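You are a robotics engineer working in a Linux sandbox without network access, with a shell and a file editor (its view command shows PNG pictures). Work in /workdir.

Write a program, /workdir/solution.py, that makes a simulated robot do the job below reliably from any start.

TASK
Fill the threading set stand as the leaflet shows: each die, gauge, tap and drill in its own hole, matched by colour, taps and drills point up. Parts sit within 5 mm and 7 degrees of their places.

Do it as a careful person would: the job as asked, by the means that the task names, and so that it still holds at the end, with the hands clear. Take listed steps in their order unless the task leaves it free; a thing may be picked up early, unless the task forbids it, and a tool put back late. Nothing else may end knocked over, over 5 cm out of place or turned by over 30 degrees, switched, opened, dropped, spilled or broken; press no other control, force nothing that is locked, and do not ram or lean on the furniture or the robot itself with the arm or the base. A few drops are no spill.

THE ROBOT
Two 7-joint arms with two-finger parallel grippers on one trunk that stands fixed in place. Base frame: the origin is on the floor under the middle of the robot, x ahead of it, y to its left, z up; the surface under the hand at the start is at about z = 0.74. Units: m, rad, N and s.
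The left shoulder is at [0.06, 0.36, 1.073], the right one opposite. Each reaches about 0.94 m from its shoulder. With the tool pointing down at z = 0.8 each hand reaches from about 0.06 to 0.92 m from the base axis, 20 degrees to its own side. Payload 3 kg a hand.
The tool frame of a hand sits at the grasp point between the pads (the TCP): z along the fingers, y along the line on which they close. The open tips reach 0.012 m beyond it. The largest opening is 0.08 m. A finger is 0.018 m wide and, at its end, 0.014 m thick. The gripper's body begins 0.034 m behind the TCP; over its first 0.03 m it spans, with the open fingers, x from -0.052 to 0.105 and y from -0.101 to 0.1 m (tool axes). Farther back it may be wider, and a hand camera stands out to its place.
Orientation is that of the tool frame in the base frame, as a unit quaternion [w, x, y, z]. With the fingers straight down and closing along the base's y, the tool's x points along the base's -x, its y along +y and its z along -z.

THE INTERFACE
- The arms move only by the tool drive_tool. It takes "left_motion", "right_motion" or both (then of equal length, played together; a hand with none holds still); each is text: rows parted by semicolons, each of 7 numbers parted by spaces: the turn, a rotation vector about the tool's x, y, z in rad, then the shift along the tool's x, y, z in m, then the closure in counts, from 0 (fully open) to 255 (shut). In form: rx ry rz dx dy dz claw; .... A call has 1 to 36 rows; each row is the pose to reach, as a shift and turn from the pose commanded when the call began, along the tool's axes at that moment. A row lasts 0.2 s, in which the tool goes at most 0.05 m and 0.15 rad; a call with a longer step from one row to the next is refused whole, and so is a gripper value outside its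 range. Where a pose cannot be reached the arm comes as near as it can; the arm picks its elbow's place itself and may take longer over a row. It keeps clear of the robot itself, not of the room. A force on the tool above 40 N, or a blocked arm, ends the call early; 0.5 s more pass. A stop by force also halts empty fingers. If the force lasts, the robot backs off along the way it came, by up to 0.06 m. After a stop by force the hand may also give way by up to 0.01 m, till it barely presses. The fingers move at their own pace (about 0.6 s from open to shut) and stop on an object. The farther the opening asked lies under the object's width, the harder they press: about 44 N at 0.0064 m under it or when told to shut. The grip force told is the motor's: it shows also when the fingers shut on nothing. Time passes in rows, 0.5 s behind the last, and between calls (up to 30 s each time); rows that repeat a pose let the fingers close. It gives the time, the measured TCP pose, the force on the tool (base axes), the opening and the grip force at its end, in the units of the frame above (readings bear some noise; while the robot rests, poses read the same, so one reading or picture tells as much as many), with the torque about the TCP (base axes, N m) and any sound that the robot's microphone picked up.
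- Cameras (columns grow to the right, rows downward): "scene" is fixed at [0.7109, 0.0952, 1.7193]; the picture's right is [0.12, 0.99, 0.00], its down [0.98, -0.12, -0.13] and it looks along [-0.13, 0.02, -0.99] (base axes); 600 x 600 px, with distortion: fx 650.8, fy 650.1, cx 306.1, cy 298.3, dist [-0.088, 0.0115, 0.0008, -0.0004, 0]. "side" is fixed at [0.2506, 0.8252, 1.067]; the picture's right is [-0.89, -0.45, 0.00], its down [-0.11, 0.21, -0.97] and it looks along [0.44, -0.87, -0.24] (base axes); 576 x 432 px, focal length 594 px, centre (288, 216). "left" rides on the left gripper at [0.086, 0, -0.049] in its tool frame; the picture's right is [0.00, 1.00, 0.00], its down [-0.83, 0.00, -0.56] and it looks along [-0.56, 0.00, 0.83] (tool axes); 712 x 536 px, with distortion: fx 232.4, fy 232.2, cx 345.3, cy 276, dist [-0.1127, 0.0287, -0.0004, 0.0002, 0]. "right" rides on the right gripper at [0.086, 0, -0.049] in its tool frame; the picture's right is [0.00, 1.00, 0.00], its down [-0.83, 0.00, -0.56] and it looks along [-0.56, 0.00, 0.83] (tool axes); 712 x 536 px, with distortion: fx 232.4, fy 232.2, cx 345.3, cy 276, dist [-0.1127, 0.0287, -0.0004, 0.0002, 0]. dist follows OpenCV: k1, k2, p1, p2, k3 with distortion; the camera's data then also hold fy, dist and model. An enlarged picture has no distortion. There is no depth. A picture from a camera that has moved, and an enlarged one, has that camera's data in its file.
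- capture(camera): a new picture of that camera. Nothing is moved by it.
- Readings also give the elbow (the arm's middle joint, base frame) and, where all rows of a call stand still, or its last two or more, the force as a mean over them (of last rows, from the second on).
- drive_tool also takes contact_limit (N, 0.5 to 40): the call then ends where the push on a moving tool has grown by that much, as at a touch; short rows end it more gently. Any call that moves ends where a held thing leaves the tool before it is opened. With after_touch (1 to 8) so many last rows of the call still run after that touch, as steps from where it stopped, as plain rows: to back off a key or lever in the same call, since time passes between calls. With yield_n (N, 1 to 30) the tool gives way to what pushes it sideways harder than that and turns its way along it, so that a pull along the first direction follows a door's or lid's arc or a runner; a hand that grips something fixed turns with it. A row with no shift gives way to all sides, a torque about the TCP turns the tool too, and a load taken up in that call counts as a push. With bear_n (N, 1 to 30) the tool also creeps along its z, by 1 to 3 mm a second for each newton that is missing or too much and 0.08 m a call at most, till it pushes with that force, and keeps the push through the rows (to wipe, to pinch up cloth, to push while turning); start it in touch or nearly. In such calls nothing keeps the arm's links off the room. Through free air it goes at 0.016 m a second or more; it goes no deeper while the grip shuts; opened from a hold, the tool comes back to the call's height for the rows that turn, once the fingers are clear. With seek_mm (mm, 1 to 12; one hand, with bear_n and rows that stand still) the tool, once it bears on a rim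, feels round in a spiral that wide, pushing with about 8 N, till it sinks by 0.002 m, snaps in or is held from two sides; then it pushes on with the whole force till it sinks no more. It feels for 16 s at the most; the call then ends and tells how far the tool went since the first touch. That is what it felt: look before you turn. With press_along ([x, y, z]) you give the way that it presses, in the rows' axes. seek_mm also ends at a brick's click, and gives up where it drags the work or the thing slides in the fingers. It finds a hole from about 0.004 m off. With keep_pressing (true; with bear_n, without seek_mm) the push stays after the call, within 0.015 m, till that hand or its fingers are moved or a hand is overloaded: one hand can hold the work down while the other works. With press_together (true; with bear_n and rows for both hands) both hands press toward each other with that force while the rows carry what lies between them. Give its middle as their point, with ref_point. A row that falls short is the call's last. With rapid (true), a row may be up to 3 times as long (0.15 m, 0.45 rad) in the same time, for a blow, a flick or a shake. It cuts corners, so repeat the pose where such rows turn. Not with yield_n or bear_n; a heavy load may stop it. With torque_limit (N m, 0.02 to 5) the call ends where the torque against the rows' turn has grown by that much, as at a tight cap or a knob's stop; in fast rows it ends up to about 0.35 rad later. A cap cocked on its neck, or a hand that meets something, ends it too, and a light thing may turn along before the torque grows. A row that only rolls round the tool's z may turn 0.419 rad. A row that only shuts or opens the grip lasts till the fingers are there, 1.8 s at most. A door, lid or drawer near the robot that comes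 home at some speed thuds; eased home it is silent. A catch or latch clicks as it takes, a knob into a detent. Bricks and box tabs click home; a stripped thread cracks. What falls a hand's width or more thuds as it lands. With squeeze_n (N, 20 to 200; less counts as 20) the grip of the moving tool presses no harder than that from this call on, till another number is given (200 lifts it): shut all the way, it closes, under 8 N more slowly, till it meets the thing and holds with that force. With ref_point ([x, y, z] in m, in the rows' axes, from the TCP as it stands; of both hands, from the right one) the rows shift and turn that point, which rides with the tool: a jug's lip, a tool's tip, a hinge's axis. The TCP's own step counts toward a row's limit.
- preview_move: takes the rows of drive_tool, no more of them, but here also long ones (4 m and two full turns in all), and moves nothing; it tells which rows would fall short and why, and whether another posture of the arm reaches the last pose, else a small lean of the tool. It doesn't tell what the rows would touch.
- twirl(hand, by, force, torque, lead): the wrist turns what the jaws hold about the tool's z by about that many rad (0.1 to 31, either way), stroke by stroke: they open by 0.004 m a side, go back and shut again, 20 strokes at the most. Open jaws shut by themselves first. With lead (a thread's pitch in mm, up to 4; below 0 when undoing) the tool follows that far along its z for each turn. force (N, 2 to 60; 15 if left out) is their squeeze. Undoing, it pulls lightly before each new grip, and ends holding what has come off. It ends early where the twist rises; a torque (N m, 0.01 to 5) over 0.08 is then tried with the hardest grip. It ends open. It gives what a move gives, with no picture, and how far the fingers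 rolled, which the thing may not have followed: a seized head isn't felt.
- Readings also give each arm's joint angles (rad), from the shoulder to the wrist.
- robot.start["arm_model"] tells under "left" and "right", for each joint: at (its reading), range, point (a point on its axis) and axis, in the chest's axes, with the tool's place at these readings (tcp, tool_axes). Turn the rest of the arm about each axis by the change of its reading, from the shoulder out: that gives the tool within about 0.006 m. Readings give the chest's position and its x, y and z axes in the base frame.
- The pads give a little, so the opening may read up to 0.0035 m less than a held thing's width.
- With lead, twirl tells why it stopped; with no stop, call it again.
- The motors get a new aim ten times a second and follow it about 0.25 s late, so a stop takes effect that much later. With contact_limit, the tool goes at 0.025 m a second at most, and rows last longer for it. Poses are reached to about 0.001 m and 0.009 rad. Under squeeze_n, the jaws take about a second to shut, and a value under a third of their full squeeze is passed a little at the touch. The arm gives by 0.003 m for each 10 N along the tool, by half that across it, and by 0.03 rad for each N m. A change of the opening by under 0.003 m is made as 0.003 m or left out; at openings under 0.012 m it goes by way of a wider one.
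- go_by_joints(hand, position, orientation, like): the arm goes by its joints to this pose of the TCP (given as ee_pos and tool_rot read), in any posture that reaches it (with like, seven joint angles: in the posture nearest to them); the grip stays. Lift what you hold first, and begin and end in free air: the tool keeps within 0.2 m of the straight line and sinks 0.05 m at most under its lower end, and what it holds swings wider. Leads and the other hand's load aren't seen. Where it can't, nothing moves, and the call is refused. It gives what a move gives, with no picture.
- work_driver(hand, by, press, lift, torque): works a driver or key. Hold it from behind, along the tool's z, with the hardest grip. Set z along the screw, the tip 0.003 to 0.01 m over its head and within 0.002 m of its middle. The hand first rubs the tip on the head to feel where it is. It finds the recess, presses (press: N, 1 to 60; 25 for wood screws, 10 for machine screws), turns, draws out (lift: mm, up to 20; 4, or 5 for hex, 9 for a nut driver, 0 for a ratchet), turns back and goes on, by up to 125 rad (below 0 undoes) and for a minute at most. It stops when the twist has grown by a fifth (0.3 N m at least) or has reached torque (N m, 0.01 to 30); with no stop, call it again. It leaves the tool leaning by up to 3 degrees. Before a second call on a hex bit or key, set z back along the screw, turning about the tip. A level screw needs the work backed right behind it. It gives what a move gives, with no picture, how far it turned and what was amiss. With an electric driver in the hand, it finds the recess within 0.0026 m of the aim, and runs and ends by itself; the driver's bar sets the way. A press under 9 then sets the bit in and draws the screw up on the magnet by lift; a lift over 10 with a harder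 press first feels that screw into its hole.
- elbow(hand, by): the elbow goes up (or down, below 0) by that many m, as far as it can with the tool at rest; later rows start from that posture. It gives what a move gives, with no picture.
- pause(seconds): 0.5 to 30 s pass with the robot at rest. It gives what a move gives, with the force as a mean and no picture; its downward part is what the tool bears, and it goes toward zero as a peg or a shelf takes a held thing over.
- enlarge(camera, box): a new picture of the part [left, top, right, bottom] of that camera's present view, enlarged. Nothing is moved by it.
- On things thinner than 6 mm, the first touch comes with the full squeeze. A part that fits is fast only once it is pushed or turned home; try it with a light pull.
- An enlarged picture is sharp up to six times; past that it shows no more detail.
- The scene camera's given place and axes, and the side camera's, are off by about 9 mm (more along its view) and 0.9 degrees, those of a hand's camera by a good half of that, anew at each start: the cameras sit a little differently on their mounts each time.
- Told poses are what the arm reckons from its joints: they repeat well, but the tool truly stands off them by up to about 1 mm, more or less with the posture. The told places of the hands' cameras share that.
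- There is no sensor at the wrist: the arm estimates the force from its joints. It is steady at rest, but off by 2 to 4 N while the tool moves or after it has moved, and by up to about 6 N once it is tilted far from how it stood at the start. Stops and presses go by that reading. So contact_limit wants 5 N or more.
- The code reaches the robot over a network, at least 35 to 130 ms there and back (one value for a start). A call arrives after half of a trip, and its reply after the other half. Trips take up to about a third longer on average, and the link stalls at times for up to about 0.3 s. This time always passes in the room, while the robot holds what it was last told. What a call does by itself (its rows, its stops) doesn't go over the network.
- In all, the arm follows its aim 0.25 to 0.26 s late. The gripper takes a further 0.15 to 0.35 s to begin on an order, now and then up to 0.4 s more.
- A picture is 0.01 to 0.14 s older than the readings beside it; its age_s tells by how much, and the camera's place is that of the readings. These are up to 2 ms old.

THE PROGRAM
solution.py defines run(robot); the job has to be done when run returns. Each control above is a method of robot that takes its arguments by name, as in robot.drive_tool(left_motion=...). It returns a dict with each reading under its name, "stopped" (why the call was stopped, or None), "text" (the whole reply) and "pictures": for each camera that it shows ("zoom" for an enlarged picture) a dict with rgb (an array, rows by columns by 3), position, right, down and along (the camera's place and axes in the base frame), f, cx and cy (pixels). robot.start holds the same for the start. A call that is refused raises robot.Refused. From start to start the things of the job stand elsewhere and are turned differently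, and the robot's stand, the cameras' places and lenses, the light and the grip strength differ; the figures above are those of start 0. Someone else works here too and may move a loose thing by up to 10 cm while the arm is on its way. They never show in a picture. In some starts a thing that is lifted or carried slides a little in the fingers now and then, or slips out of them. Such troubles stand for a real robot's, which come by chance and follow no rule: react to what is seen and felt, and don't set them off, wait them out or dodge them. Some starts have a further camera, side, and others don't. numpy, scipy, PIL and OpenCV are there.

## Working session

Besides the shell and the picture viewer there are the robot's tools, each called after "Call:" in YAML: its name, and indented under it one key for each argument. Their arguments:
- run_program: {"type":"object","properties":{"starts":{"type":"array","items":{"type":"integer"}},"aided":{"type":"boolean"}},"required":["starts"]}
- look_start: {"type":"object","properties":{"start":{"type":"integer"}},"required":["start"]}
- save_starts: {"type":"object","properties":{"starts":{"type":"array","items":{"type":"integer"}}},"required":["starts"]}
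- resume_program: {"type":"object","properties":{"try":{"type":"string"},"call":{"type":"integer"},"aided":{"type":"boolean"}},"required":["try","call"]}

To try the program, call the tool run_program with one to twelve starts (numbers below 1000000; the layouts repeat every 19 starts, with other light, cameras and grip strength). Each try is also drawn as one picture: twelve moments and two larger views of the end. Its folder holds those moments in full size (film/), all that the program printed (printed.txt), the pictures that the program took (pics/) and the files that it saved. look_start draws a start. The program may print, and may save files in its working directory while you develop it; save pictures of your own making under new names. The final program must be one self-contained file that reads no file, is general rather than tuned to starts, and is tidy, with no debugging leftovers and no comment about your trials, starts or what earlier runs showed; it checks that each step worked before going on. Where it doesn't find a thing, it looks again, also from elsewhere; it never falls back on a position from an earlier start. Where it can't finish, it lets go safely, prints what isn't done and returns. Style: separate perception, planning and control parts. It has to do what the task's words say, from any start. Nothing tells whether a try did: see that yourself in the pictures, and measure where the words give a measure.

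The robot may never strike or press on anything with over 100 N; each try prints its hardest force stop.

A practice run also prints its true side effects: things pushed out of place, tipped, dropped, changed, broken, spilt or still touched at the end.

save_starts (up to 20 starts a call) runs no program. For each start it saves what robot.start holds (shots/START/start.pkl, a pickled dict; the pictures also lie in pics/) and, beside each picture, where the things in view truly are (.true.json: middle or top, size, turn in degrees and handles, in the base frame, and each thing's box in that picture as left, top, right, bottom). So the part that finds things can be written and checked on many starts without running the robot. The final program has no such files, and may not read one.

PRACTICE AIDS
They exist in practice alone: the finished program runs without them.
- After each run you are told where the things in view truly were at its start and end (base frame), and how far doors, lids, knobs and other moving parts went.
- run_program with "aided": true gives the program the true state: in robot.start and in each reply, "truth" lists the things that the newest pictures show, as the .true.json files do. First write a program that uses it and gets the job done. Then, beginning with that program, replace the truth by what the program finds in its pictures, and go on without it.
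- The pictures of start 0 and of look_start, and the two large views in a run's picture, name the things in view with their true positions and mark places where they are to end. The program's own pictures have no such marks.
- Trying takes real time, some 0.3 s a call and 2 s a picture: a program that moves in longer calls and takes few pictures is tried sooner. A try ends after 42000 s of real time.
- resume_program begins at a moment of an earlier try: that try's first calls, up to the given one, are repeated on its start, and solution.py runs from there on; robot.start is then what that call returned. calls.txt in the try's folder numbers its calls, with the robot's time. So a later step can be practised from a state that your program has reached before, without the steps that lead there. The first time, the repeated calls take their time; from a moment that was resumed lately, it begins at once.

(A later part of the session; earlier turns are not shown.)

Call:
run_program:
  starts: [0]
  aided: true

```text
start 0: the program ran to its end; ended at 12 s after 16 calls; force stops 0; side effects: none; picture: runs/004_start0/film.png
truly, at the start (base frame, m): threading set stand middle [0.662, 0.131, 0.758], turned 163.0 degrees; yellow-banded round die middle [0.491, -0.094, 0.77], turned -89.0 degrees; thread plug gauge middle [0.667, 0.296, 0.779], turned -90.0 degrees; yellow-banded thread tap middle [0.666, -0.118, 0.78], turned -89.0 degrees; yellow-banded drill bit middle [0.783, 0.296, 0.798], turned -90.0 degrees; blue-banded round die middle [0.609, 0.322, 0.771], turned -90.0 degrees; thread plug gauge middle [0.608, -0.118, 0.781], turned -89.0 degrees; blue-banded thread tap middle [0.725, 0.348, 0.784], turned -90.0 degrees; blue-banded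 drill bit middle [0.723, -0.065, 0.802], turned -89.0 degrees; red-banded round die middle [0.551, 0.322, 0.773], turned -90.0 degrees; thread plug gauge middle [0.607, -0.066, 0.783], turned -89.0 degrees; red-banded thread tap middle [0.725, 0.296, 0.788], turned -90.0 degrees; red-banded drill bit middle [0.724, -0.117, 0.81], turned -89.0 degrees; green-banded round die middle [0.549, -0.093, 0.775], turned -89.0 degrees; thread plug gauge middle [0.663, 0.395, 0.779], turned 135.0 degrees; green-banded thread tap middle [0.665, -0.066, 0.795], turned -89.0 degrees
truly, at the end (base frame, m): threading set stand middle [0.662, 0.131, 0.758], turned 163.0 degrees; yellow-banded round die middle [0.491, -0.094, 0.77], turned -89.0 degrees; thread plug gauge middle [0.667, 0.296, 0.779], turned -90.0 degrees; yellow-banded thread tap middle [0.666, -0.118, 0.78], turned -89.0 degrees; yellow-banded drill bit middle [0.783, 0.296, 0.798], turned -90.0 degrees; blue-banded round die middle [0.609, 0.322, 0.771], turned -90.0 degrees; thread plug gauge middle [0.608, -0.118, 0.781], turned -89.0 degrees; blue-banded thread tap middle [0.725, 0.348, 0.784], turned -90.0 degrees; blue-banded drill bit middle [0.723, -0.065, 0.802], turned -89.0 degrees; red-banded round die middle [0.551, 0.322, 0.773], turned -90.0 degrees; thread plug gauge middle [0.607, -0.066, 0.783], turned -89.0 degrees; red-banded thread tap middle [0.725, 0.296, 0.788], turned -90.0 degrees; red-banded drill bit middle [0.724, -0.117, 0.81], turned -89.0 degrees; green-banded round die middle [0.549, -0.093, 0.775], turned -89.0 degrees; thread plug gauge middle [0.663, 0.395, 0.779], turned 135.0 degrees; green-banded thread tap middle [0.665, -0.066, 0.795], turned -89.0 degrees
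down': array([ 0.9848, -0.1188, -0.1264]), 'along': array([-0.1255,  0.0151, -0.992 ]), 'f': 1674.5, 'cx': 654.0, 'cy': 204.0, 'age_s': 0.072, 'rgb': (600, 600, 3)}} 0.5
move left 11 [-0.3 -0.5 -0.4] [-0.002  0.004  0.   ] None [] 1.31 7.0
snap 5  left None {'left': {'position': array([0.5948, 0.1289, 1.0191]), 'right': array([1.e-04, 1.e+00, 6.e-04]), 'down': array([ 8.270e-01, -4.000e-04,  5.623e-01]), 'along': array([ 5.623e-01,  5.000e-04, -8.270e-01]), 'f': 232.4, 'cx': 345.3, 'cy': 276.0, 'fy': 232.2, 'dist': array([-0.1127,  0.0287, -0.0004,  0.0002,  0.    ]), 'model': 'radial', 'age_s': 0.044, 'rgb': (536, 712, 3)}} 0.65
snap 6  left [200, 80, 500, 380] {'zoom': {'position': array([0.5949, 0.1285, 1.019 ]), 'right': array([5.e-04, 1.e+00, 1.e-04]), 'down': array([ 8.268e-01, -5.000e-04,  5.625e-01]), 'along': array([ 5.625e-01, -2.000e-04, -8.268e-01]), 'f': 379.6, 'cx': 347.2, 'cy': 356.2, 'age_s': 0.038, 'rgb': (539, 712, 3)}} 0.52
move left 5 [ 0.5 -0.1  0.4] [ 0.0019 -0.0052  0.0005] None [] 2.43 8.9
snap 7  left None {'left': {'position': array([0.653 , 0.1297, 1.0563]), 'right': array([ 3.0e-04,  1.0e+00, -2.5e-03]), 'down': array([ 9.985e-01, -2.000e-04,  5.380e-02]), 'along': array([ 0.0538, -0.0026, -0.9985]), 'f': 232.4, 'cx': 345.3, 'cy': 276.0, 'fy': 232.2, 'dist': array([-0.1127,  0.0287, -0.0004,  0.0002,  0.    ]), 'model': 'radial', 'age_s': 0.045, 'rgb': (536, 712, 3)}} 0.65
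snap 8  left [156, 120, 556, 420] {'zoom': {'position': array([0.6529, 0.1298, 1.0565]), 'right': array([ 3.0e-04,  1.0e+00, -2.5e-03]), 'down': array([ 9.985e-01, -2.000e-04,  5.400e-02]), 'along': array([ 0.054 , -0.0025, -0.9985]), 'f': 370.9, 'cx': 336.0, 'cy': 279.9, 'age_s': 0.015, 'rgb': (539, 712, 3)}} 0.53
move left 10 [0.2 0.7 0.2] [-0.0063  0.0033 -0.0003] None [] 1.3 11.6
snap 9  left None {'left': {'position': array([0.6016, 0.1297, 0.9685]), 'right': array([-0.003 ,  1.    ,  0.0034]), 'down': array([ 0.4133, -0.0018,  0.9106]), 'along': array([ 0.9106,  0.0042, -0.4133]), 'f': 232.4, 'cx': 345.3, 'cy': 276.0, 'fy': 232.2, 'dist': array([-0.1127,  0.0287, -0.0004,  0.0002,  0.    ]), 'model': 'radial', 'age_s': 0.029, 'rgb': (536, 712, 3)}} 0.98
snap 10  left [156, 120, 556, 420] {'zoom': {'position': array([0.6015, 0.1296, 0.9686]), 'right': array([-0.0029,  1.    ,  0.0034]), 'down': array([ 0.4135, -0.0019,  0.9105]), 'along': array([ 0.9105,  0.0041, -0.4135]), 'f': 370.9, 'cx': 336.0, 'cy': 279.9, 'age_s': 0.032, 'rgb': (539, 712, 3)}} 0.54
```

```bash
cd /workdir; ls -R runs/004_start0 | head -80; cut -c1-900 runs/004_start0/printed.txt | head -70; cat runs/004_start0/calls.txt | cut -c1-200
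```

```text
runs/004_start0:
calls.txt
film
film.png
pics
printed.txt
snap00.pkl
snap01.pkl
snap02.pkl
snap03.pkl
snap04.pkl
snap05.pkl
snap06.pkl
snap07.pkl
snap08.pkl
snap09.pkl
snap10.pkl
solution.py

runs/004_start0/film:
00_0s.png
01_0s.png
02_4s.png
03_4s.png
04_4s.png
05_4s.png
06_12s.png
07_12s.png
08_12s.png
09_12s.png
10_12s.png
11_12s.png

runs/004_start0/pics:
000_left.json
000_left.png
000_right.json
000_right.png
000_scene.json
000_scene.png
000_side.json
000_side.png
003_scene.json
003_scene.png
004_zoom.json
004_zoom.png
005_zoom.json
005_zoom.png
006_zoom.json
006_zoom.png
007_zoom.json
007_zoom.png
009_left.json
009_left.png
010_zoom.json
010_zoom.png
012_left.json
012_left.png
013_zoom.json
013_zoom.png
016_left.json
016_left.png
017_zoom.json
017_zoom.png
/workdir/runs/004_start0 ['.link', 'solution.py', 'printed.txt', 'pics'] ['Refused', '__class__', '__copy__', '__deepcopy__', '__delattr__', '__dict__', '__dir__', '__doc__', '__eq__', '__firstlineno__', '__format__', '__ge__', '__getattr__', '__getattribute__', '__getstate__', '__gt__', '__hash__', '__init__', '__init_subclass__', '__le__', '__lt__', '__module__', '__ne__', '__new__', '__reduce__', '__reduce_ex__', '__repr__', '__setattr__', '__sizeof__', '__static_attributes__', '__str__', '__subclasshook__', '__weakref__', '_answer', '_n', 'start']
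dict_keys(['stopped', 'text', 'time_s', 'left_ee_pos', 'left_tool_rot', 'left_wrist_force', 'left_wrist_torque', 'left_opening', 'left_gripper_force', 'left_joint angles', 'left_elbow', 'right_ee_pos', 'right_tool_rot', 'right_wrist_force', 'right_wrist_torque', 'right_opening', 'right_gripper_force', 'right_joint angles', 'right_elbow', 'chest position', 'chest axes', 'truth', 'pictures', 'arm_model'])
move left 5 [-0.2  0.2 -0.3] [ 0.004 -0.002  0.002] None [] 0.8 1.6
time_s: 1.6
left_ee_pos: [0.4498, 0.4502, 1.0497]
left_tool_rot: [0.001, 0.001, 1.0, -0.002]
left_wrist_force: [0.4, -1.5, 1.0]
left_wrist_torque: [0.31, -0.11, 0.17]
left_opening: 0.08
left_gripper_force: 0.1
left_joint angles: [-0.061, -0.431, -0.161, 2.567, -0.077, 1.002, -0.168]
left_elbow: [0.0011, 0.3702, 1.3941]
right_ee_pos: [0.6632, -0.1951, 1.0144]
right_tool_rot: [0.0, -0.003, 1.0, 0.0]
right_wrist_force: [0.1, -0.6, -0.3]
right_wrist_torque: [-0.04, 0.03, 0.11]
right_opening: 0.08
right_gripper_force: 0.2
right_joint angles: [0.194, 0.283, 0.079, 1.841, -0.026, 1.018, 0.279]
right_elbow: [0.223, -0.3211, 1.3529]
left joints allow a turn about the tool's z of: [4.189, -3.142]
chest position: [-0.0001, -0.0003, 1.0732]
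chest axes: [[1.0, 0.0, 0.0], [0.0, 1.0, 0.0001], [0.0, -0.0001, 1.0]]
move right 9 [-0.9  0.6 -0.1] [-0.002 -0.002 -0.008] None [] 1.18 4.0
snap 0  scene None {'scene': {'position': array([0.7109, 0.0952, 1.7193]), 'right': array([0.1197, 0.9928, 0.    ]), 'down': array([ 0.9848, -0.1188, -0.1264]), 'along': array([-0.1255,  0.0151, -0.992 ]), 'f': 650.8, 'cx': 306.1, 'cy': 298.3, 'fy': 650.1, 'dist': array([-0.088 ,  0.0115,  0.0008, -0.0004,  0.    ]), 'model': 'radial', 'age_s': 0.098, 'rgb': (600, 600, 3)}} 0.71
dict_keys(['stopped', 'text', 'taken', 'truth', 'pictures']) taken
snap 1  scene [240, 250, 420, 450] {'zoom': {'position': array([0.7109, 0.0952, 1.7193]), 'right': array([0.1197, 0.9928, 0.    ]), 'down': array([ 0.9848, -0.1188, -0.1264]), 'along': array([-0.1255,  0.0151, -0.992 ]), 'f': 1938.2, 'cx': 227.9, 'cy': 144.4, 'age_s': 0.091, 'rgb': (600, 600, 3)}} 0.5
dict_keys(['stopped', 'text', '2.98 times; it has an f, cx and cy of its own', 'truth', 'pictures']) 2.98 times; it has an f, cx and cy of its own
snap 2  scene [250, 260, 350, 360] {'zoom': {'position': array([0.7109, 0.0952, 1.7193]), 'right': array([0.1197, 0.9928, 0.    ]), 'down': array([ 0.9848, -0.1188, -0.1264]), 'along': array([-0.1255,  0.0151, -0.992 ]), 'f': 3894.5, 'cx': 336.4, 'cy': 229.8, 'age_s': 0.085, 'rgb': (600, 600, 3)}} 0.54
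snap 3  scene [400, 220, 560, 450] {'zoom': {'position': array([0.7109, 0.0952, 1.7193]), 'right': array([0.1197, 0.9928, 0.    ]), 'down': array([ 0.9848, -0.1188, -0.1264]), 'along': array([-0.1255,  0.0151, -0.992 ]), 'f': 1667.2, 'cx': -152.0, 'cy': 204.0, 'age_s': 0.088, 'rgb': (600, 600, 3)}} 0.49
snap 4  scene [90, 220, 250, 450] {'zoom': {'position': array([0.7109, 0.0952, 1.7193]), 'right': array([0.1197, 0.9928, 0.    ]), 'down': array([ 0.9848, -0.1188, -0.1264]), 'along': array([-0.1255,  0.0151, -0.992 ]), 'f': 1674.5, 'cx': 654.0, 'cy': 204.0, 'age_s': 0.072, 'rgb': (600, 600, 3)}} 0.5
move left 11 [-0.3 -0.5 -0.4] [-0.002  0.004  0.   ] None [] 1.31 7.0
snap 5  left None {'left': {'position': array([0.5948, 0.1289, 1.0191]), 'right': array([1.e-04, 1.e+00, 6.e-04]), 'down': array([ 8.270e-01, -4.000e-04,  5.623e-01]), 'along': array([ 5.623e-01,  5.000e-04, -8.270e-01]), 'f': 232.4, 'cx': 345.3, 'cy': 276.0, 'fy': 232.2, 'dist': array([-0.1127,  0.0287, -0.0004,  0.0002,  0.    ]), 'model': 'radial', 'age_s': 0.044, 'rgb': (536, 712, 3)}} 0.65
snap 6  left [200, 80, 500, 380] {'zoom': {'position': array([0.5949, 0.1285, 1.019 ]), 'right': array([5.e-04, 1.e+00, 1.e-04]), 'down': array([ 8.268e-01, -5.000e-04,  5.625e-01]), 'along': array([ 5.625e-01, -2.000e-04, -8.268e-01]), 'f': 379.6, 'cx': 347.2, 'cy': 356.2, 'age_s': 0.038, 'rgb': (539, 712, 3)}} 0.52
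move left 5 [ 0.5 -0.1  0.4] [ 0.0019 -0.0052  0.0005] None [] 2.43 8.9
snap 7  left None {'left': {'position': array([0.653 , 0.1297, 1.0563]), 'right': array([ 3.0e-04,  1.0e+00, -2.5e-03]), 'down': array([ 9.985e-01, -2.000e-04,  5.380e-02]), 'along': array([ 0.0538, -0.0026, -0.9985]), 'f': 232.4, 'cx': 345.3, 'cy': 276.0, 'fy': 232.2, 'dist': array([-0.1127,  0.0287, -0.0004,  0.0002,  0.    ]), 'model': 'radial', 'age_s': 0.045, 'rgb': (536, 712, 3)}} 0.65
snap 8  left [156, 120, 556, 420] {'zoom': {'position': array([0.6529, 0.1298, 1.0565]), 'right': array([ 3.0e-04,  1.0e+00, -2.5e-03]), 'down': array([ 9.985e-01, -2.000e-04,  5.400e-02]), 'along': array([ 0.054 , -0.0025, -0.9985]), 'f': 370.9, 'cx': 336.0, 'cy': 279.9, 'age_s': 0.015, 'rgb': (539, 712, 3)}} 0.53
move left 10 [0.2 0.7 0.2] [-0.0063  0.0033 -0.0003] None [] 1.3 11.6
snap 9  left None {'left': {'position': array([0.6016, 0.1297, 0.9685]), 'right': array([-0.003 ,  1.    ,  0.0034]), 'down': array([ 0.4133, -0.0018,  0.9106]), 'along': array([ 0.9106,  0.0042, -0.4133]), 'f': 232.4, 'cx': 345.3, 'cy': 276.0, 'fy': 232.2, 'dist': array([-0.1127,  0.0287, -0.0004,  0.0002,  0.    ]), 'model': 'radial', 'age_s': 0.029, 'rgb': (536, 712, 3)}} 0.98
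snap 10  left [156, 120, 556, 420] {'zoom': {'position': array([0.6015, 0.1296, 0.9686]), 'right': array([-0.0029,  1.    ,  0.0034]), 'down': array([ 0.4135, -0.0019,  0.9105]), 'along': array([ 0.9105,  0.0041, -0.4135]), 'f': 370.9, 'cx': 336.0, 'cy': 279.9, 'age_s': 0.032, 'rgb': (539, 712, 3)}} 0.54
1 1.6 s drive_tool
2 4.0 s drive_tool
3 4.0 s capture
4 4.1 s enlarge
5 4.1 s enlarge
6 4.2 s enlarge
7 4.3 s enlarge
8 7.0 s drive_tool
9 7.1 s capture
10 7.1 s enlarge
11 8.9 s drive_tool
12 8.9 s capture
13 9.0 s enlarge
14 11.6 s drive_tool
15 11.7 s capture
16 11.8 s enlarge
```

View /workdir/runs/004_start0/pics/004_zoom.png

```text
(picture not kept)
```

View /workdir/runs/004_start0/pics/005_zoom.png

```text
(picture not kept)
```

View /workdir/runs/004_start0/pics/006_zoom.png

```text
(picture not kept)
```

View /workdir/runs/004_start0/pics/010_zoom.png

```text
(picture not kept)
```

View /workdir/runs/004_start0/pics/017_zoom.png

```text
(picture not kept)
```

View /workdir/runs/004_start0/film.png

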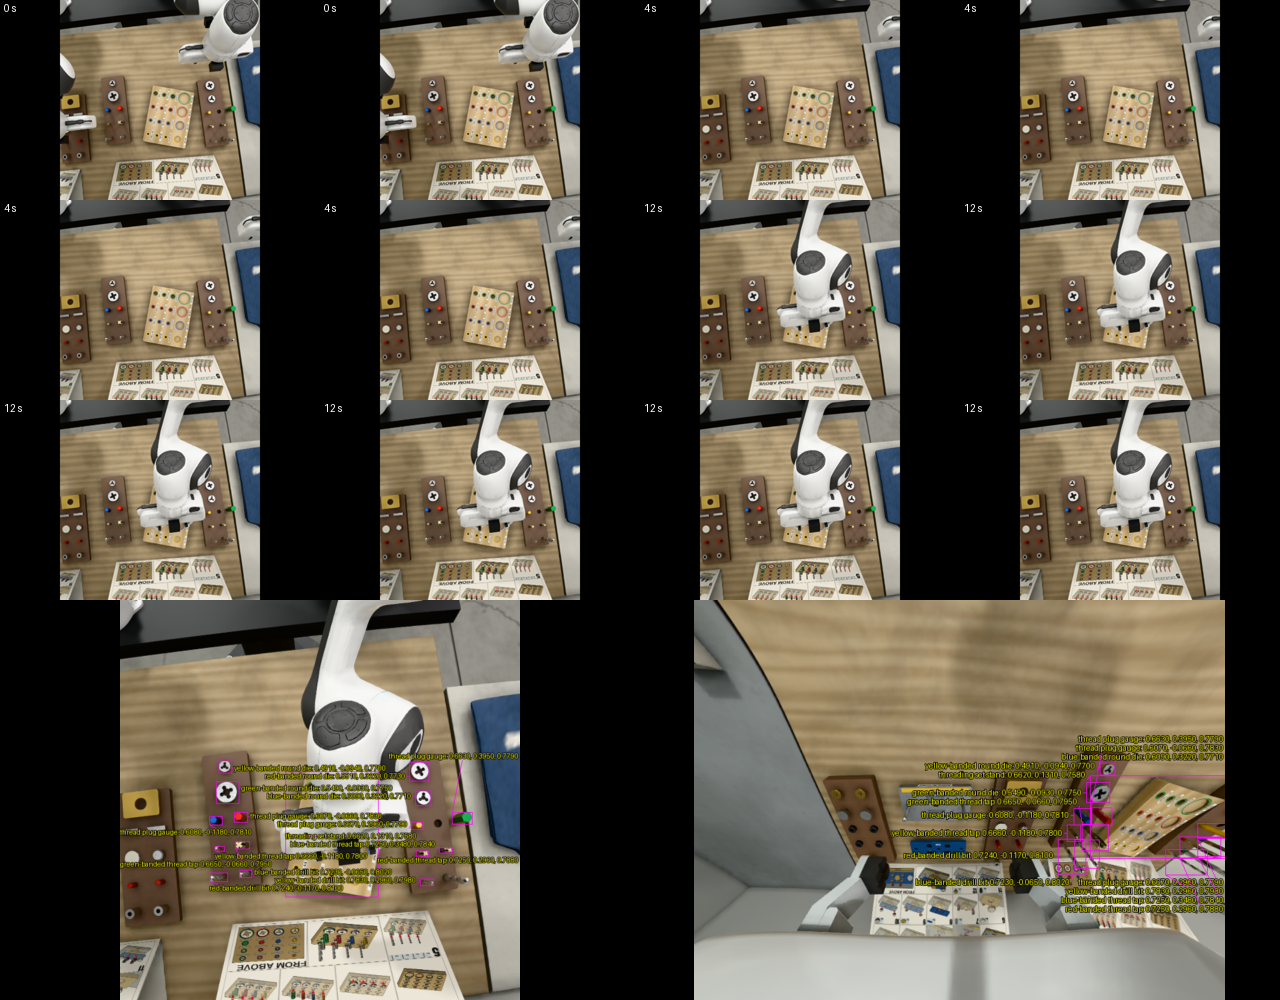

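```bash
cd /workdir; mkdir -p dev; cat > dev/xb.py <<'EOF'
import numpy as np, pickle, time, os, sys
from scipy.spatial.transform import Rotation as Rot
import cv2

def pose(r, h):
    q = r[h+'_tool_rot']
    return np.array(r[h+'_ee_pos']), Rot.from_quat([q[1], q[2], q[3], q[0]]).as_matrix()

def down(yaw=0, tilt=0, roll=0):
    R = np.diag([-1., 1, -1])
    return Rot.from_euler('z', yaw).as_matrix() @ R @ Rot.from_euler('y', tilt).as_matrix() @ Rot.from_euler('x', roll).as_matrix()

def proj(pic, P):
    d = np.asarray(P, float) - pic['position']
    x = d @ pic['right'] / (d @ pic['along']); y = d @ pic['down'] / (d @ pic['along'])
    if 'dist' in pic:
        k1, k2, p1, p2, k3 = pic['dist']; r2 = x*x+y*y; s = 1+k1*r2+k2*r2*r2
        x, y = x*s+2*p1*x*y+p2*(r2+2*x*x), y*s+p1*(r2+2*y*y)+2*p2*x*y
    return np.stack([pic['cx']+pic['f']*x, pic['cy']+pic.get('fy', pic['f'])*y], -1)

class B:
    def __init__(s, robot):
        s.robot = robot; s.r = robot.start; s.claw = {'left': 0, 'right': 0}; s.n = 0
    def move(s, h, p, R, hold=0, step=0.04, **kw):
        p0, R0 = pose(s.r, h)
        d = R0.T @ (np.array(p) - p0); w = Rot.from_matrix(R0.T @ R).as_rotvec()
        n = int(max(1, np.ceil(np.linalg.norm(d)/step), np.ceil(np.linalg.norm(w)/0.12)))
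        ks = list(range(1, n+1))+[n]*hold
        rows = ';'.join(' '.join('%.5f' % v for v in list(w*k/n)+list(d*k/n))+' %d' % s.claw[h] for k in ks)
        t = time.time()
        s.r = s.robot.drive_tool(**{h+'_motion': rows}, **kw)
        p1, R1 = pose(s.r, h)
        print('move', h, n, np.round(p1, 4), np.round((p1-p)*1000, 2), np.round(Rot.from_matrix(R.T@R1).as_rotvec(), 4), s.r['stopped'], s.r[h+'_wrist_force'], s.r[h+'_opening'], round(time.time()-t, 2), s.r['time_s'])
    def grip(s, h, claw, n=1, **kw):
        s.claw[h] = claw
        s.r = s.robot.drive_tool(**{h+'_motion': ';'.join(['0 0 0 0 0 0 %d' % claw]*n)}, **kw)
        print('grip', h, claw, s.r[h+'_opening'], s.r[h+'_gripper_force'], s.r[h+'_wrist_force'], s.r[h+'_ee_pos'], s.r['stopped'], s.r['time_s'])
    def snap(s, cam, box=None, name=''):
        t = time.time()
        r = s.robot.capture(camera=cam) if box is None else s.robot.enlarge(camera=cam, box=[int(v) for v in box])
        pic = list(r['pictures'].values())[0]
        pic['cam'] = cam; pic['box'] = box; pic['state'] = {k: v for k, v in s.r.items() if k not in ('pictures', 'text')}; pic['truth'] = r.get('truth')
        print('snap', s.n, name, cam, box, pic['f'], round(time.time()-t, 2))
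        pickle.dump(pic, open('snap%02d.pkl' % s.n, 'wb'))
        cv2.imwrite('snap%02d.png' % s.n, pic['rgb'][:, :, ::-1]); s.n += 1
        return pic
    def zoom(s, cam, P, half, full=None):
        full = full or list(s.robot.capture(camera=cam)['pictures'].values())[0]
        u, v = proj(full, P); H, W = full['rgb'].shape[:2]
        return s.snap(cam, [max(0, u-half), max(0, v-half*H/W), min(W, u+half), min(H, v+half*H/W)])
EOF
cat > solution.py <<'EOF'
import sys; sys.path.insert(0, '/workdir/dev')
from xb import *
def run(robot):
    b = B(robot)
    b.move('left', [0.45, 0.45, 1.05], down(), 2)
    b.move('right', [0.45, -0.45, 1.05], down(), 2)
    # gripper pictures with the other hand's camera and the side camera
    b.move('left', [0.45, 0.15, 0.92], down(), 2)
    b.move('right', [0.45, -0.2, 0.95], down(np.pi/2, -0.9), 2)
    print(b.r['text'])
    b.snap('right')
    b.zoom('right', [0.45, 0.15, 0.98], 160)
    b.zoom('right', [0.45, 0.15, 0.93], 60)
    b.zoom('side', [0.45, 0.15, 0.98], 140)
    b.move('left', [0.45, 0.15, 0.92], down(np.pi/2), 2)
    b.zoom('right', [0.45, 0.15, 0.98], 160)
    b.zoom('right', [0.45, 0.15, 0.93], 60)
    b.zoom('side', [0.45, 0.15, 0.98], 140)
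    b.move('left', [0.45, 0.15, 0.92], down(0), 2)
    b.move('left', [0.45, 0.15, 0.92], down(-np.pi/2), 2)
    b.zoom('right', [0.45, 0.15, 0.98], 160)
    b.zoom('right', [0.45, 0.15, 0.93], 60)
    b.zoom('side', [0.45, 0.15, 0.98], 140)
    b.grip('left', 255)
    b.zoom('right', [0.45, 0.15, 0.98], 160)
    b.zoom('right', [0.45, 0.15, 0.93], 60)
    b.snap('left')
    b.move('left', [0.45, 0.45, 1.05], down(), 2)
    b.zoom('side', [0.75, 0.32, 0.81], 80)
    b.zoom('side', [0.68, 0.35, 0.79], 80)
    b.zoom('side', [0.58, 0.32, 0.78], 60)
    b.zoom('side', [0.68, -0.09, 0.81], 50)
    b.zoom('side', [0.52, -0.09, 0.78], 50)
    b.zoom('side', [0.9, 0.12, 0.85], 150)
EOF
```

```text
(no output)
```

Call:
run_program:
  starts: [0]
  aided: true

```text
start 0: the program ran to its end; ended at 31 s after 45 calls; force stops 0; side effects: none; picture: runs/005_start0/film.png
truly, at the start (base frame, m): threading set stand middle [0.662, 0.131, 0.758], turned 163.0 degrees; yellow-banded round die middle [0.491, -0.094, 0.77], turned -89.0 degrees; thread plug gauge middle [0.667, 0.296, 0.779], turned -90.0 degrees; yellow-banded thread tap middle [0.666, -0.118, 0.78], turned -89.0 degrees; yellow-banded drill bit middle [0.783, 0.296, 0.798], turned -90.0 degrees; blue-banded round die middle [0.609, 0.322, 0.771], turned -90.0 degrees; thread plug gauge middle [0.608, -0.118, 0.781], turned -89.0 degrees; blue-banded thread tap middle [0.725, 0.348, 0.784], turned -90.0 degrees; blue-banded drill bit middle [0.723, -0.065, 0.802], turned -89.0 degrees; red-banded round die middle [0.551, 0.322, 0.773], turned -90.0 degrees; thread plug gauge middle [0.607, -0.066, 0.783], turned -89.0 degrees; red-banded thread tap middle [0.725, 0.296,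 0.788], turned -90.0 degrees; red-banded drill bit middle [0.724, -0.117, 0.81], turned -89.0 degrees; green-banded round die middle [0.549, -0.093, 0.775], turned -89.0 degrees; thread plug gauge middle [0.663, 0.395, 0.779], turned 135.0 degrees; green-banded thread tap middle [0.665, -0.066, 0.795], turned -89.0 degrees
truly, at the end (base frame, m): threading set stand middle [0.662, 0.131, 0.758], turned 163.0 degrees; yellow-banded round die middle [0.491, -0.094, 0.77], turned -89.0 degrees; thread plug gauge middle [0.667, 0.296, 0.779], turned -90.0 degrees; yellow-banded thread tap middle [0.666, -0.118, 0.78], turned -89.0 degrees; yellow-banded drill bit middle [0.783, 0.296, 0.798], turned -90.0 degrees; blue-banded round die middle [0.609, 0.322, 0.771], turned -90.0 degrees; thread plug gauge middle [0.608, -0.118, 0.781], turned -89.0 degrees; blue-banded thread tap middle [0.725, 0.348, 0.784], turned -90.0 degrees; blue-banded drill bit middle [0.723, -0.065, 0.802], turned -89.0 degrees; red-banded round die middle [0.551, 0.322, 0.773], turned -90.0 degrees; thread plug gauge middle [0.607, -0.066, 0.783], turned -89.0 degrees; red-banded thread tap middle [0.725, 0.296, 0.788], turned -90.0 degrees; red-banded drill bit middle [0.724, -0.117, 0.81], turned -89.0 degrees; green-banded round die middle [0.549, -0.093, 0.775], turned -89.0 degrees; thread plug gauge middle [0.663, 0.395, 0.779], turned 135.0 degrees; green-banded thread tap middle [0.665, -0.066, 0.795], turned -89.0 degrees
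), np.float64(208.8042822709742), np.float64(505.54848074419056), np.float64(449.70315867546856)] 466.9 0.52
snap 5  right [np.float64(285.4876199983273), np.float64(257.6415117006), np.float64(405.4876199983273), np.float64(347.9785903522854)] 1353.9 0.48
snap 6  side [np.float64(257.28134004327296), np.float64(42.232521596824824), np.float64(537.281340043273), np.float64(252.23252159682482)] 1220.8 0.29
move left 14 [0.4505 0.1499 0.9202] [ 0.5 -0.1  0.2] [ 0.     0.    -0.002] None [0.1, -0.8, 0.9] 0.08 1.8 20.1
move left 14 [0.4497 0.1499 0.92  ] [-0.3 -0.1  0. ] [ 0.0028  0.     -0.0014] None [0.6, -0.8, 1.6] 0.08 1.67 23.8
snap 7  right [np.float64(185.54848074478986), np.float64(208.80429792428552), np.float64(505.54848074478986), np.float64(449.70317432877994)] 466.9 0.54
snap 8  right [np.float64(285.4876199983273), np.float64(257.6415117006), np.float64(405.4876199983273), np.float64(347.9785903522854)] 1353.9 0.51
snap 9  side [np.float64(257.28134004327296), np.float64(42.232521596824824), np.float64(537.281340043273), np.float64(252.23252159682482)] 1220.8 0.37
grip left 255 0.0 21.5 [0.6, -0.7, 1.6] [0.4497, 0.15, 0.92] None 25.8
snap 10  right [np.float64(185.54848074419056), np.float64(208.8042822709742), np.float64(505.54848074419056), np.float64(449.70315867546856)] 466.9 0.56
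snap 11  right [np.float64(285.4876199987187), np.float64(257.6415274234512), np.float64(405.4876199987187), np.float64(347.97860607513655)] 1353.9 0.51
snap 12  left None 232.4 0.74
move left 14 [0.4505 0.4503 1.049 ] [ 0.5  0.3 -1. ] [ 0.006 -0.004  0.006] None [0.9, 0.0, 0.4] 0.0 1.65 30.1
snap 13  side [np.float64(28.834028620733932), np.float64(229.20324689302487), np.float64(188.83402862073393), np.float64(349.20324689302487)] 2136.4 0.31
snap 14  side [np.float64(58.37533379984404), np.float64(264.61052155840997), np.float64(218.37533379984404), np.float64(384.61052155840997)] 2136.4 0.32
snap 15  side [np.float64(168.52085543563769), np.float64(295.0845566408657), np.float64(288.5208554356377), np.float64(385.0845566408657)] 2848.6 0.35
snap 16  side [np.float64(255.70244414250425), np.float64(183.66926880023658), np.float64(355.70244414250425), np.float64(258.6692688002366)] 3418.3 0.32
snap 17  side [np.float64(343.30827921153053), np.float64(212.1019254122769), np.float64(443.30827921153053), np.float64(287.1019254122769)] 3418.3 0.32
snap 18  side [0, np.float64(97.93827191311243), np.float64(275.13353320604), np.float64(322.93827191311243)] 1139.4 0.32
```

```bash
cd /workdir; cat > dev/mont.py <<'EOF'
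import sys, cv2, numpy as np
def mont(files, out, cols=3, size=None, labels=None):
    ims=[cv2.imread(f) if isinstance(f,str) else f for f in files]
    H=max(i.shape[0] for i in ims); W=max(i.shape[1] for i in ims)
    if size: 
        k=size/W; ims=[cv2.resize(i,None,fx=k,fy=k,interpolation=cv2.INTER_AREA) for i in ims]
        H=max(i.shape[0] for i in ims); W=max(i.shape[1] for i in ims)
    rows=(len(ims)+cols-1)//cols
    o=np.zeros((rows*H,cols*W,3),np.uint8)
    for k,i in enumerate(ims):
        y,x=k//cols*H,k%cols*W
        o[y:y+i.shape[0],x:x+i.shape[1]]=i
        lab = labels[k] if labels else (files[k].split('/')[-1][:-4] if isinstance(files[k],str) else str(k))
        cv2.putText(o,lab,(x+4,y+16),0,0.5,(255,0,255),1)
    cv2.imwrite(out,o)
if __name__=='__main__':
    mont(sys.argv[4:],sys.argv[1],int(sys.argv[2]),int(sys.argv[3]) or None)
EOF
R=runs/005_start0; python3 dev/mont.py v/a.png 3 0 $R/snap0[1-9].png;  python3 dev/mont.py v/b.png 3 0 $R/snap1[0-8].png; grep -v snap $R/printed.txt | head -40
```

```text
move left 5 [0.4498 0.4498 1.0498] [-0.2 -0.2 -0.2] [0. 0. 0.] None [0.5, -1.1, 1.0] 0.08 0.88 2.0
move right 9 [ 0.4492 -0.4496  1.0507] [-0.8  0.4  0.7] [-0.002 -0.004  0.   ] None [0.2, 0.3, -2.1] 0.08 1.19 4.8
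move left 9 [0.4497 0.1503 0.92  ] [-0.3  0.3  0. ] [0. 0. 0.] None [0.3, 0.2, 0.7] 0.08 1.25 7.5
move right 15 [ 0.4499 -0.2004  0.9493] [-0.1 -0.4 -0.7] [-0.0019  0.005   0.0025] None [0.3, -2.2, -1.0] 0.08 2.16 11.5
time_s: 11.5
left_ee_pos: [0.4496, 0.1502, 0.9199]
left_tool_rot: [0.0, 0.0, 1.0, 0.0]
left_wrist_force: [-0.2, 0.3, 1.9]
left_mean force: [-0.2, -0.01, 1.53]
left_wrist_torque: [0.12, -0.09, 0.05]
left_opening: 0.08
left_gripper_force: 0.0
left_joint angles: [0.223, -0.056, 0.274, 2.58, 0.026, 0.614, 0.476]
left_elbow: [0.115, 0.3249, 1.3932]
right_ee_pos: [0.4499, -0.2004, 0.9493]
right_tool_rot: [0.305, -0.637, 0.638, 0.307]
right_wrist_force: [0.3, -2.2, -1.0]
right_mean force: [0.11, -2.0, -0.85]
right_wrist_torque: [0.28, 0.01, -0.13]
right_opening: 0.08
right_gripper_force: 0.0
right_joint angles: [1.23, -0.279, -1.103, 2.676, 1.031, 0.764, -2.274]
right_elbow: [0.1119, -0.433, 1.3871]
right joints allow a turn about the tool's z of: [4.363, -2.793]
chest position: [-0.0001, -0.0001, 1.0732]
chest axes: [[1.0, 0.0, 0.0], [0.0, 1.0, -0.0001], [0.0, 0.0001, 1.0]]
move left 14 [0.4505 0.1502 0.9198] [ 0.5  0.2 -0.2] [-0.     -0.0028  0.0014] None [-0.8, -1.0, 1.8] 0.08 1.7 15.9
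move left 14 [0.4505 0.1499 0.9202] [ 0.5 -0.1  0.2] [ 0.     0.    -0.002] None [0.1, -0.8, 0.9] 0.08 1.8 20.1
move left 14 [0.4497 0.1499 0.92  ] [-0.3 -0.1  0. ] [ 0.0028  0.     -0.0014] None [0.6, -0.8, 1.6] 0.08 1.67 23.8
grip left 255 0.0 21.5 [0.6, -0.7, 1.6] [0.4497, 0.15, 0.92] None 25.8
move left 14 [0.4505 0.4503 1.049 ] [ 0.5  0.3 -1. ] [ 0.006 -0.004  0.006] None [0.9, 0.0, 0.4] 0.0 1.65 30.1
```

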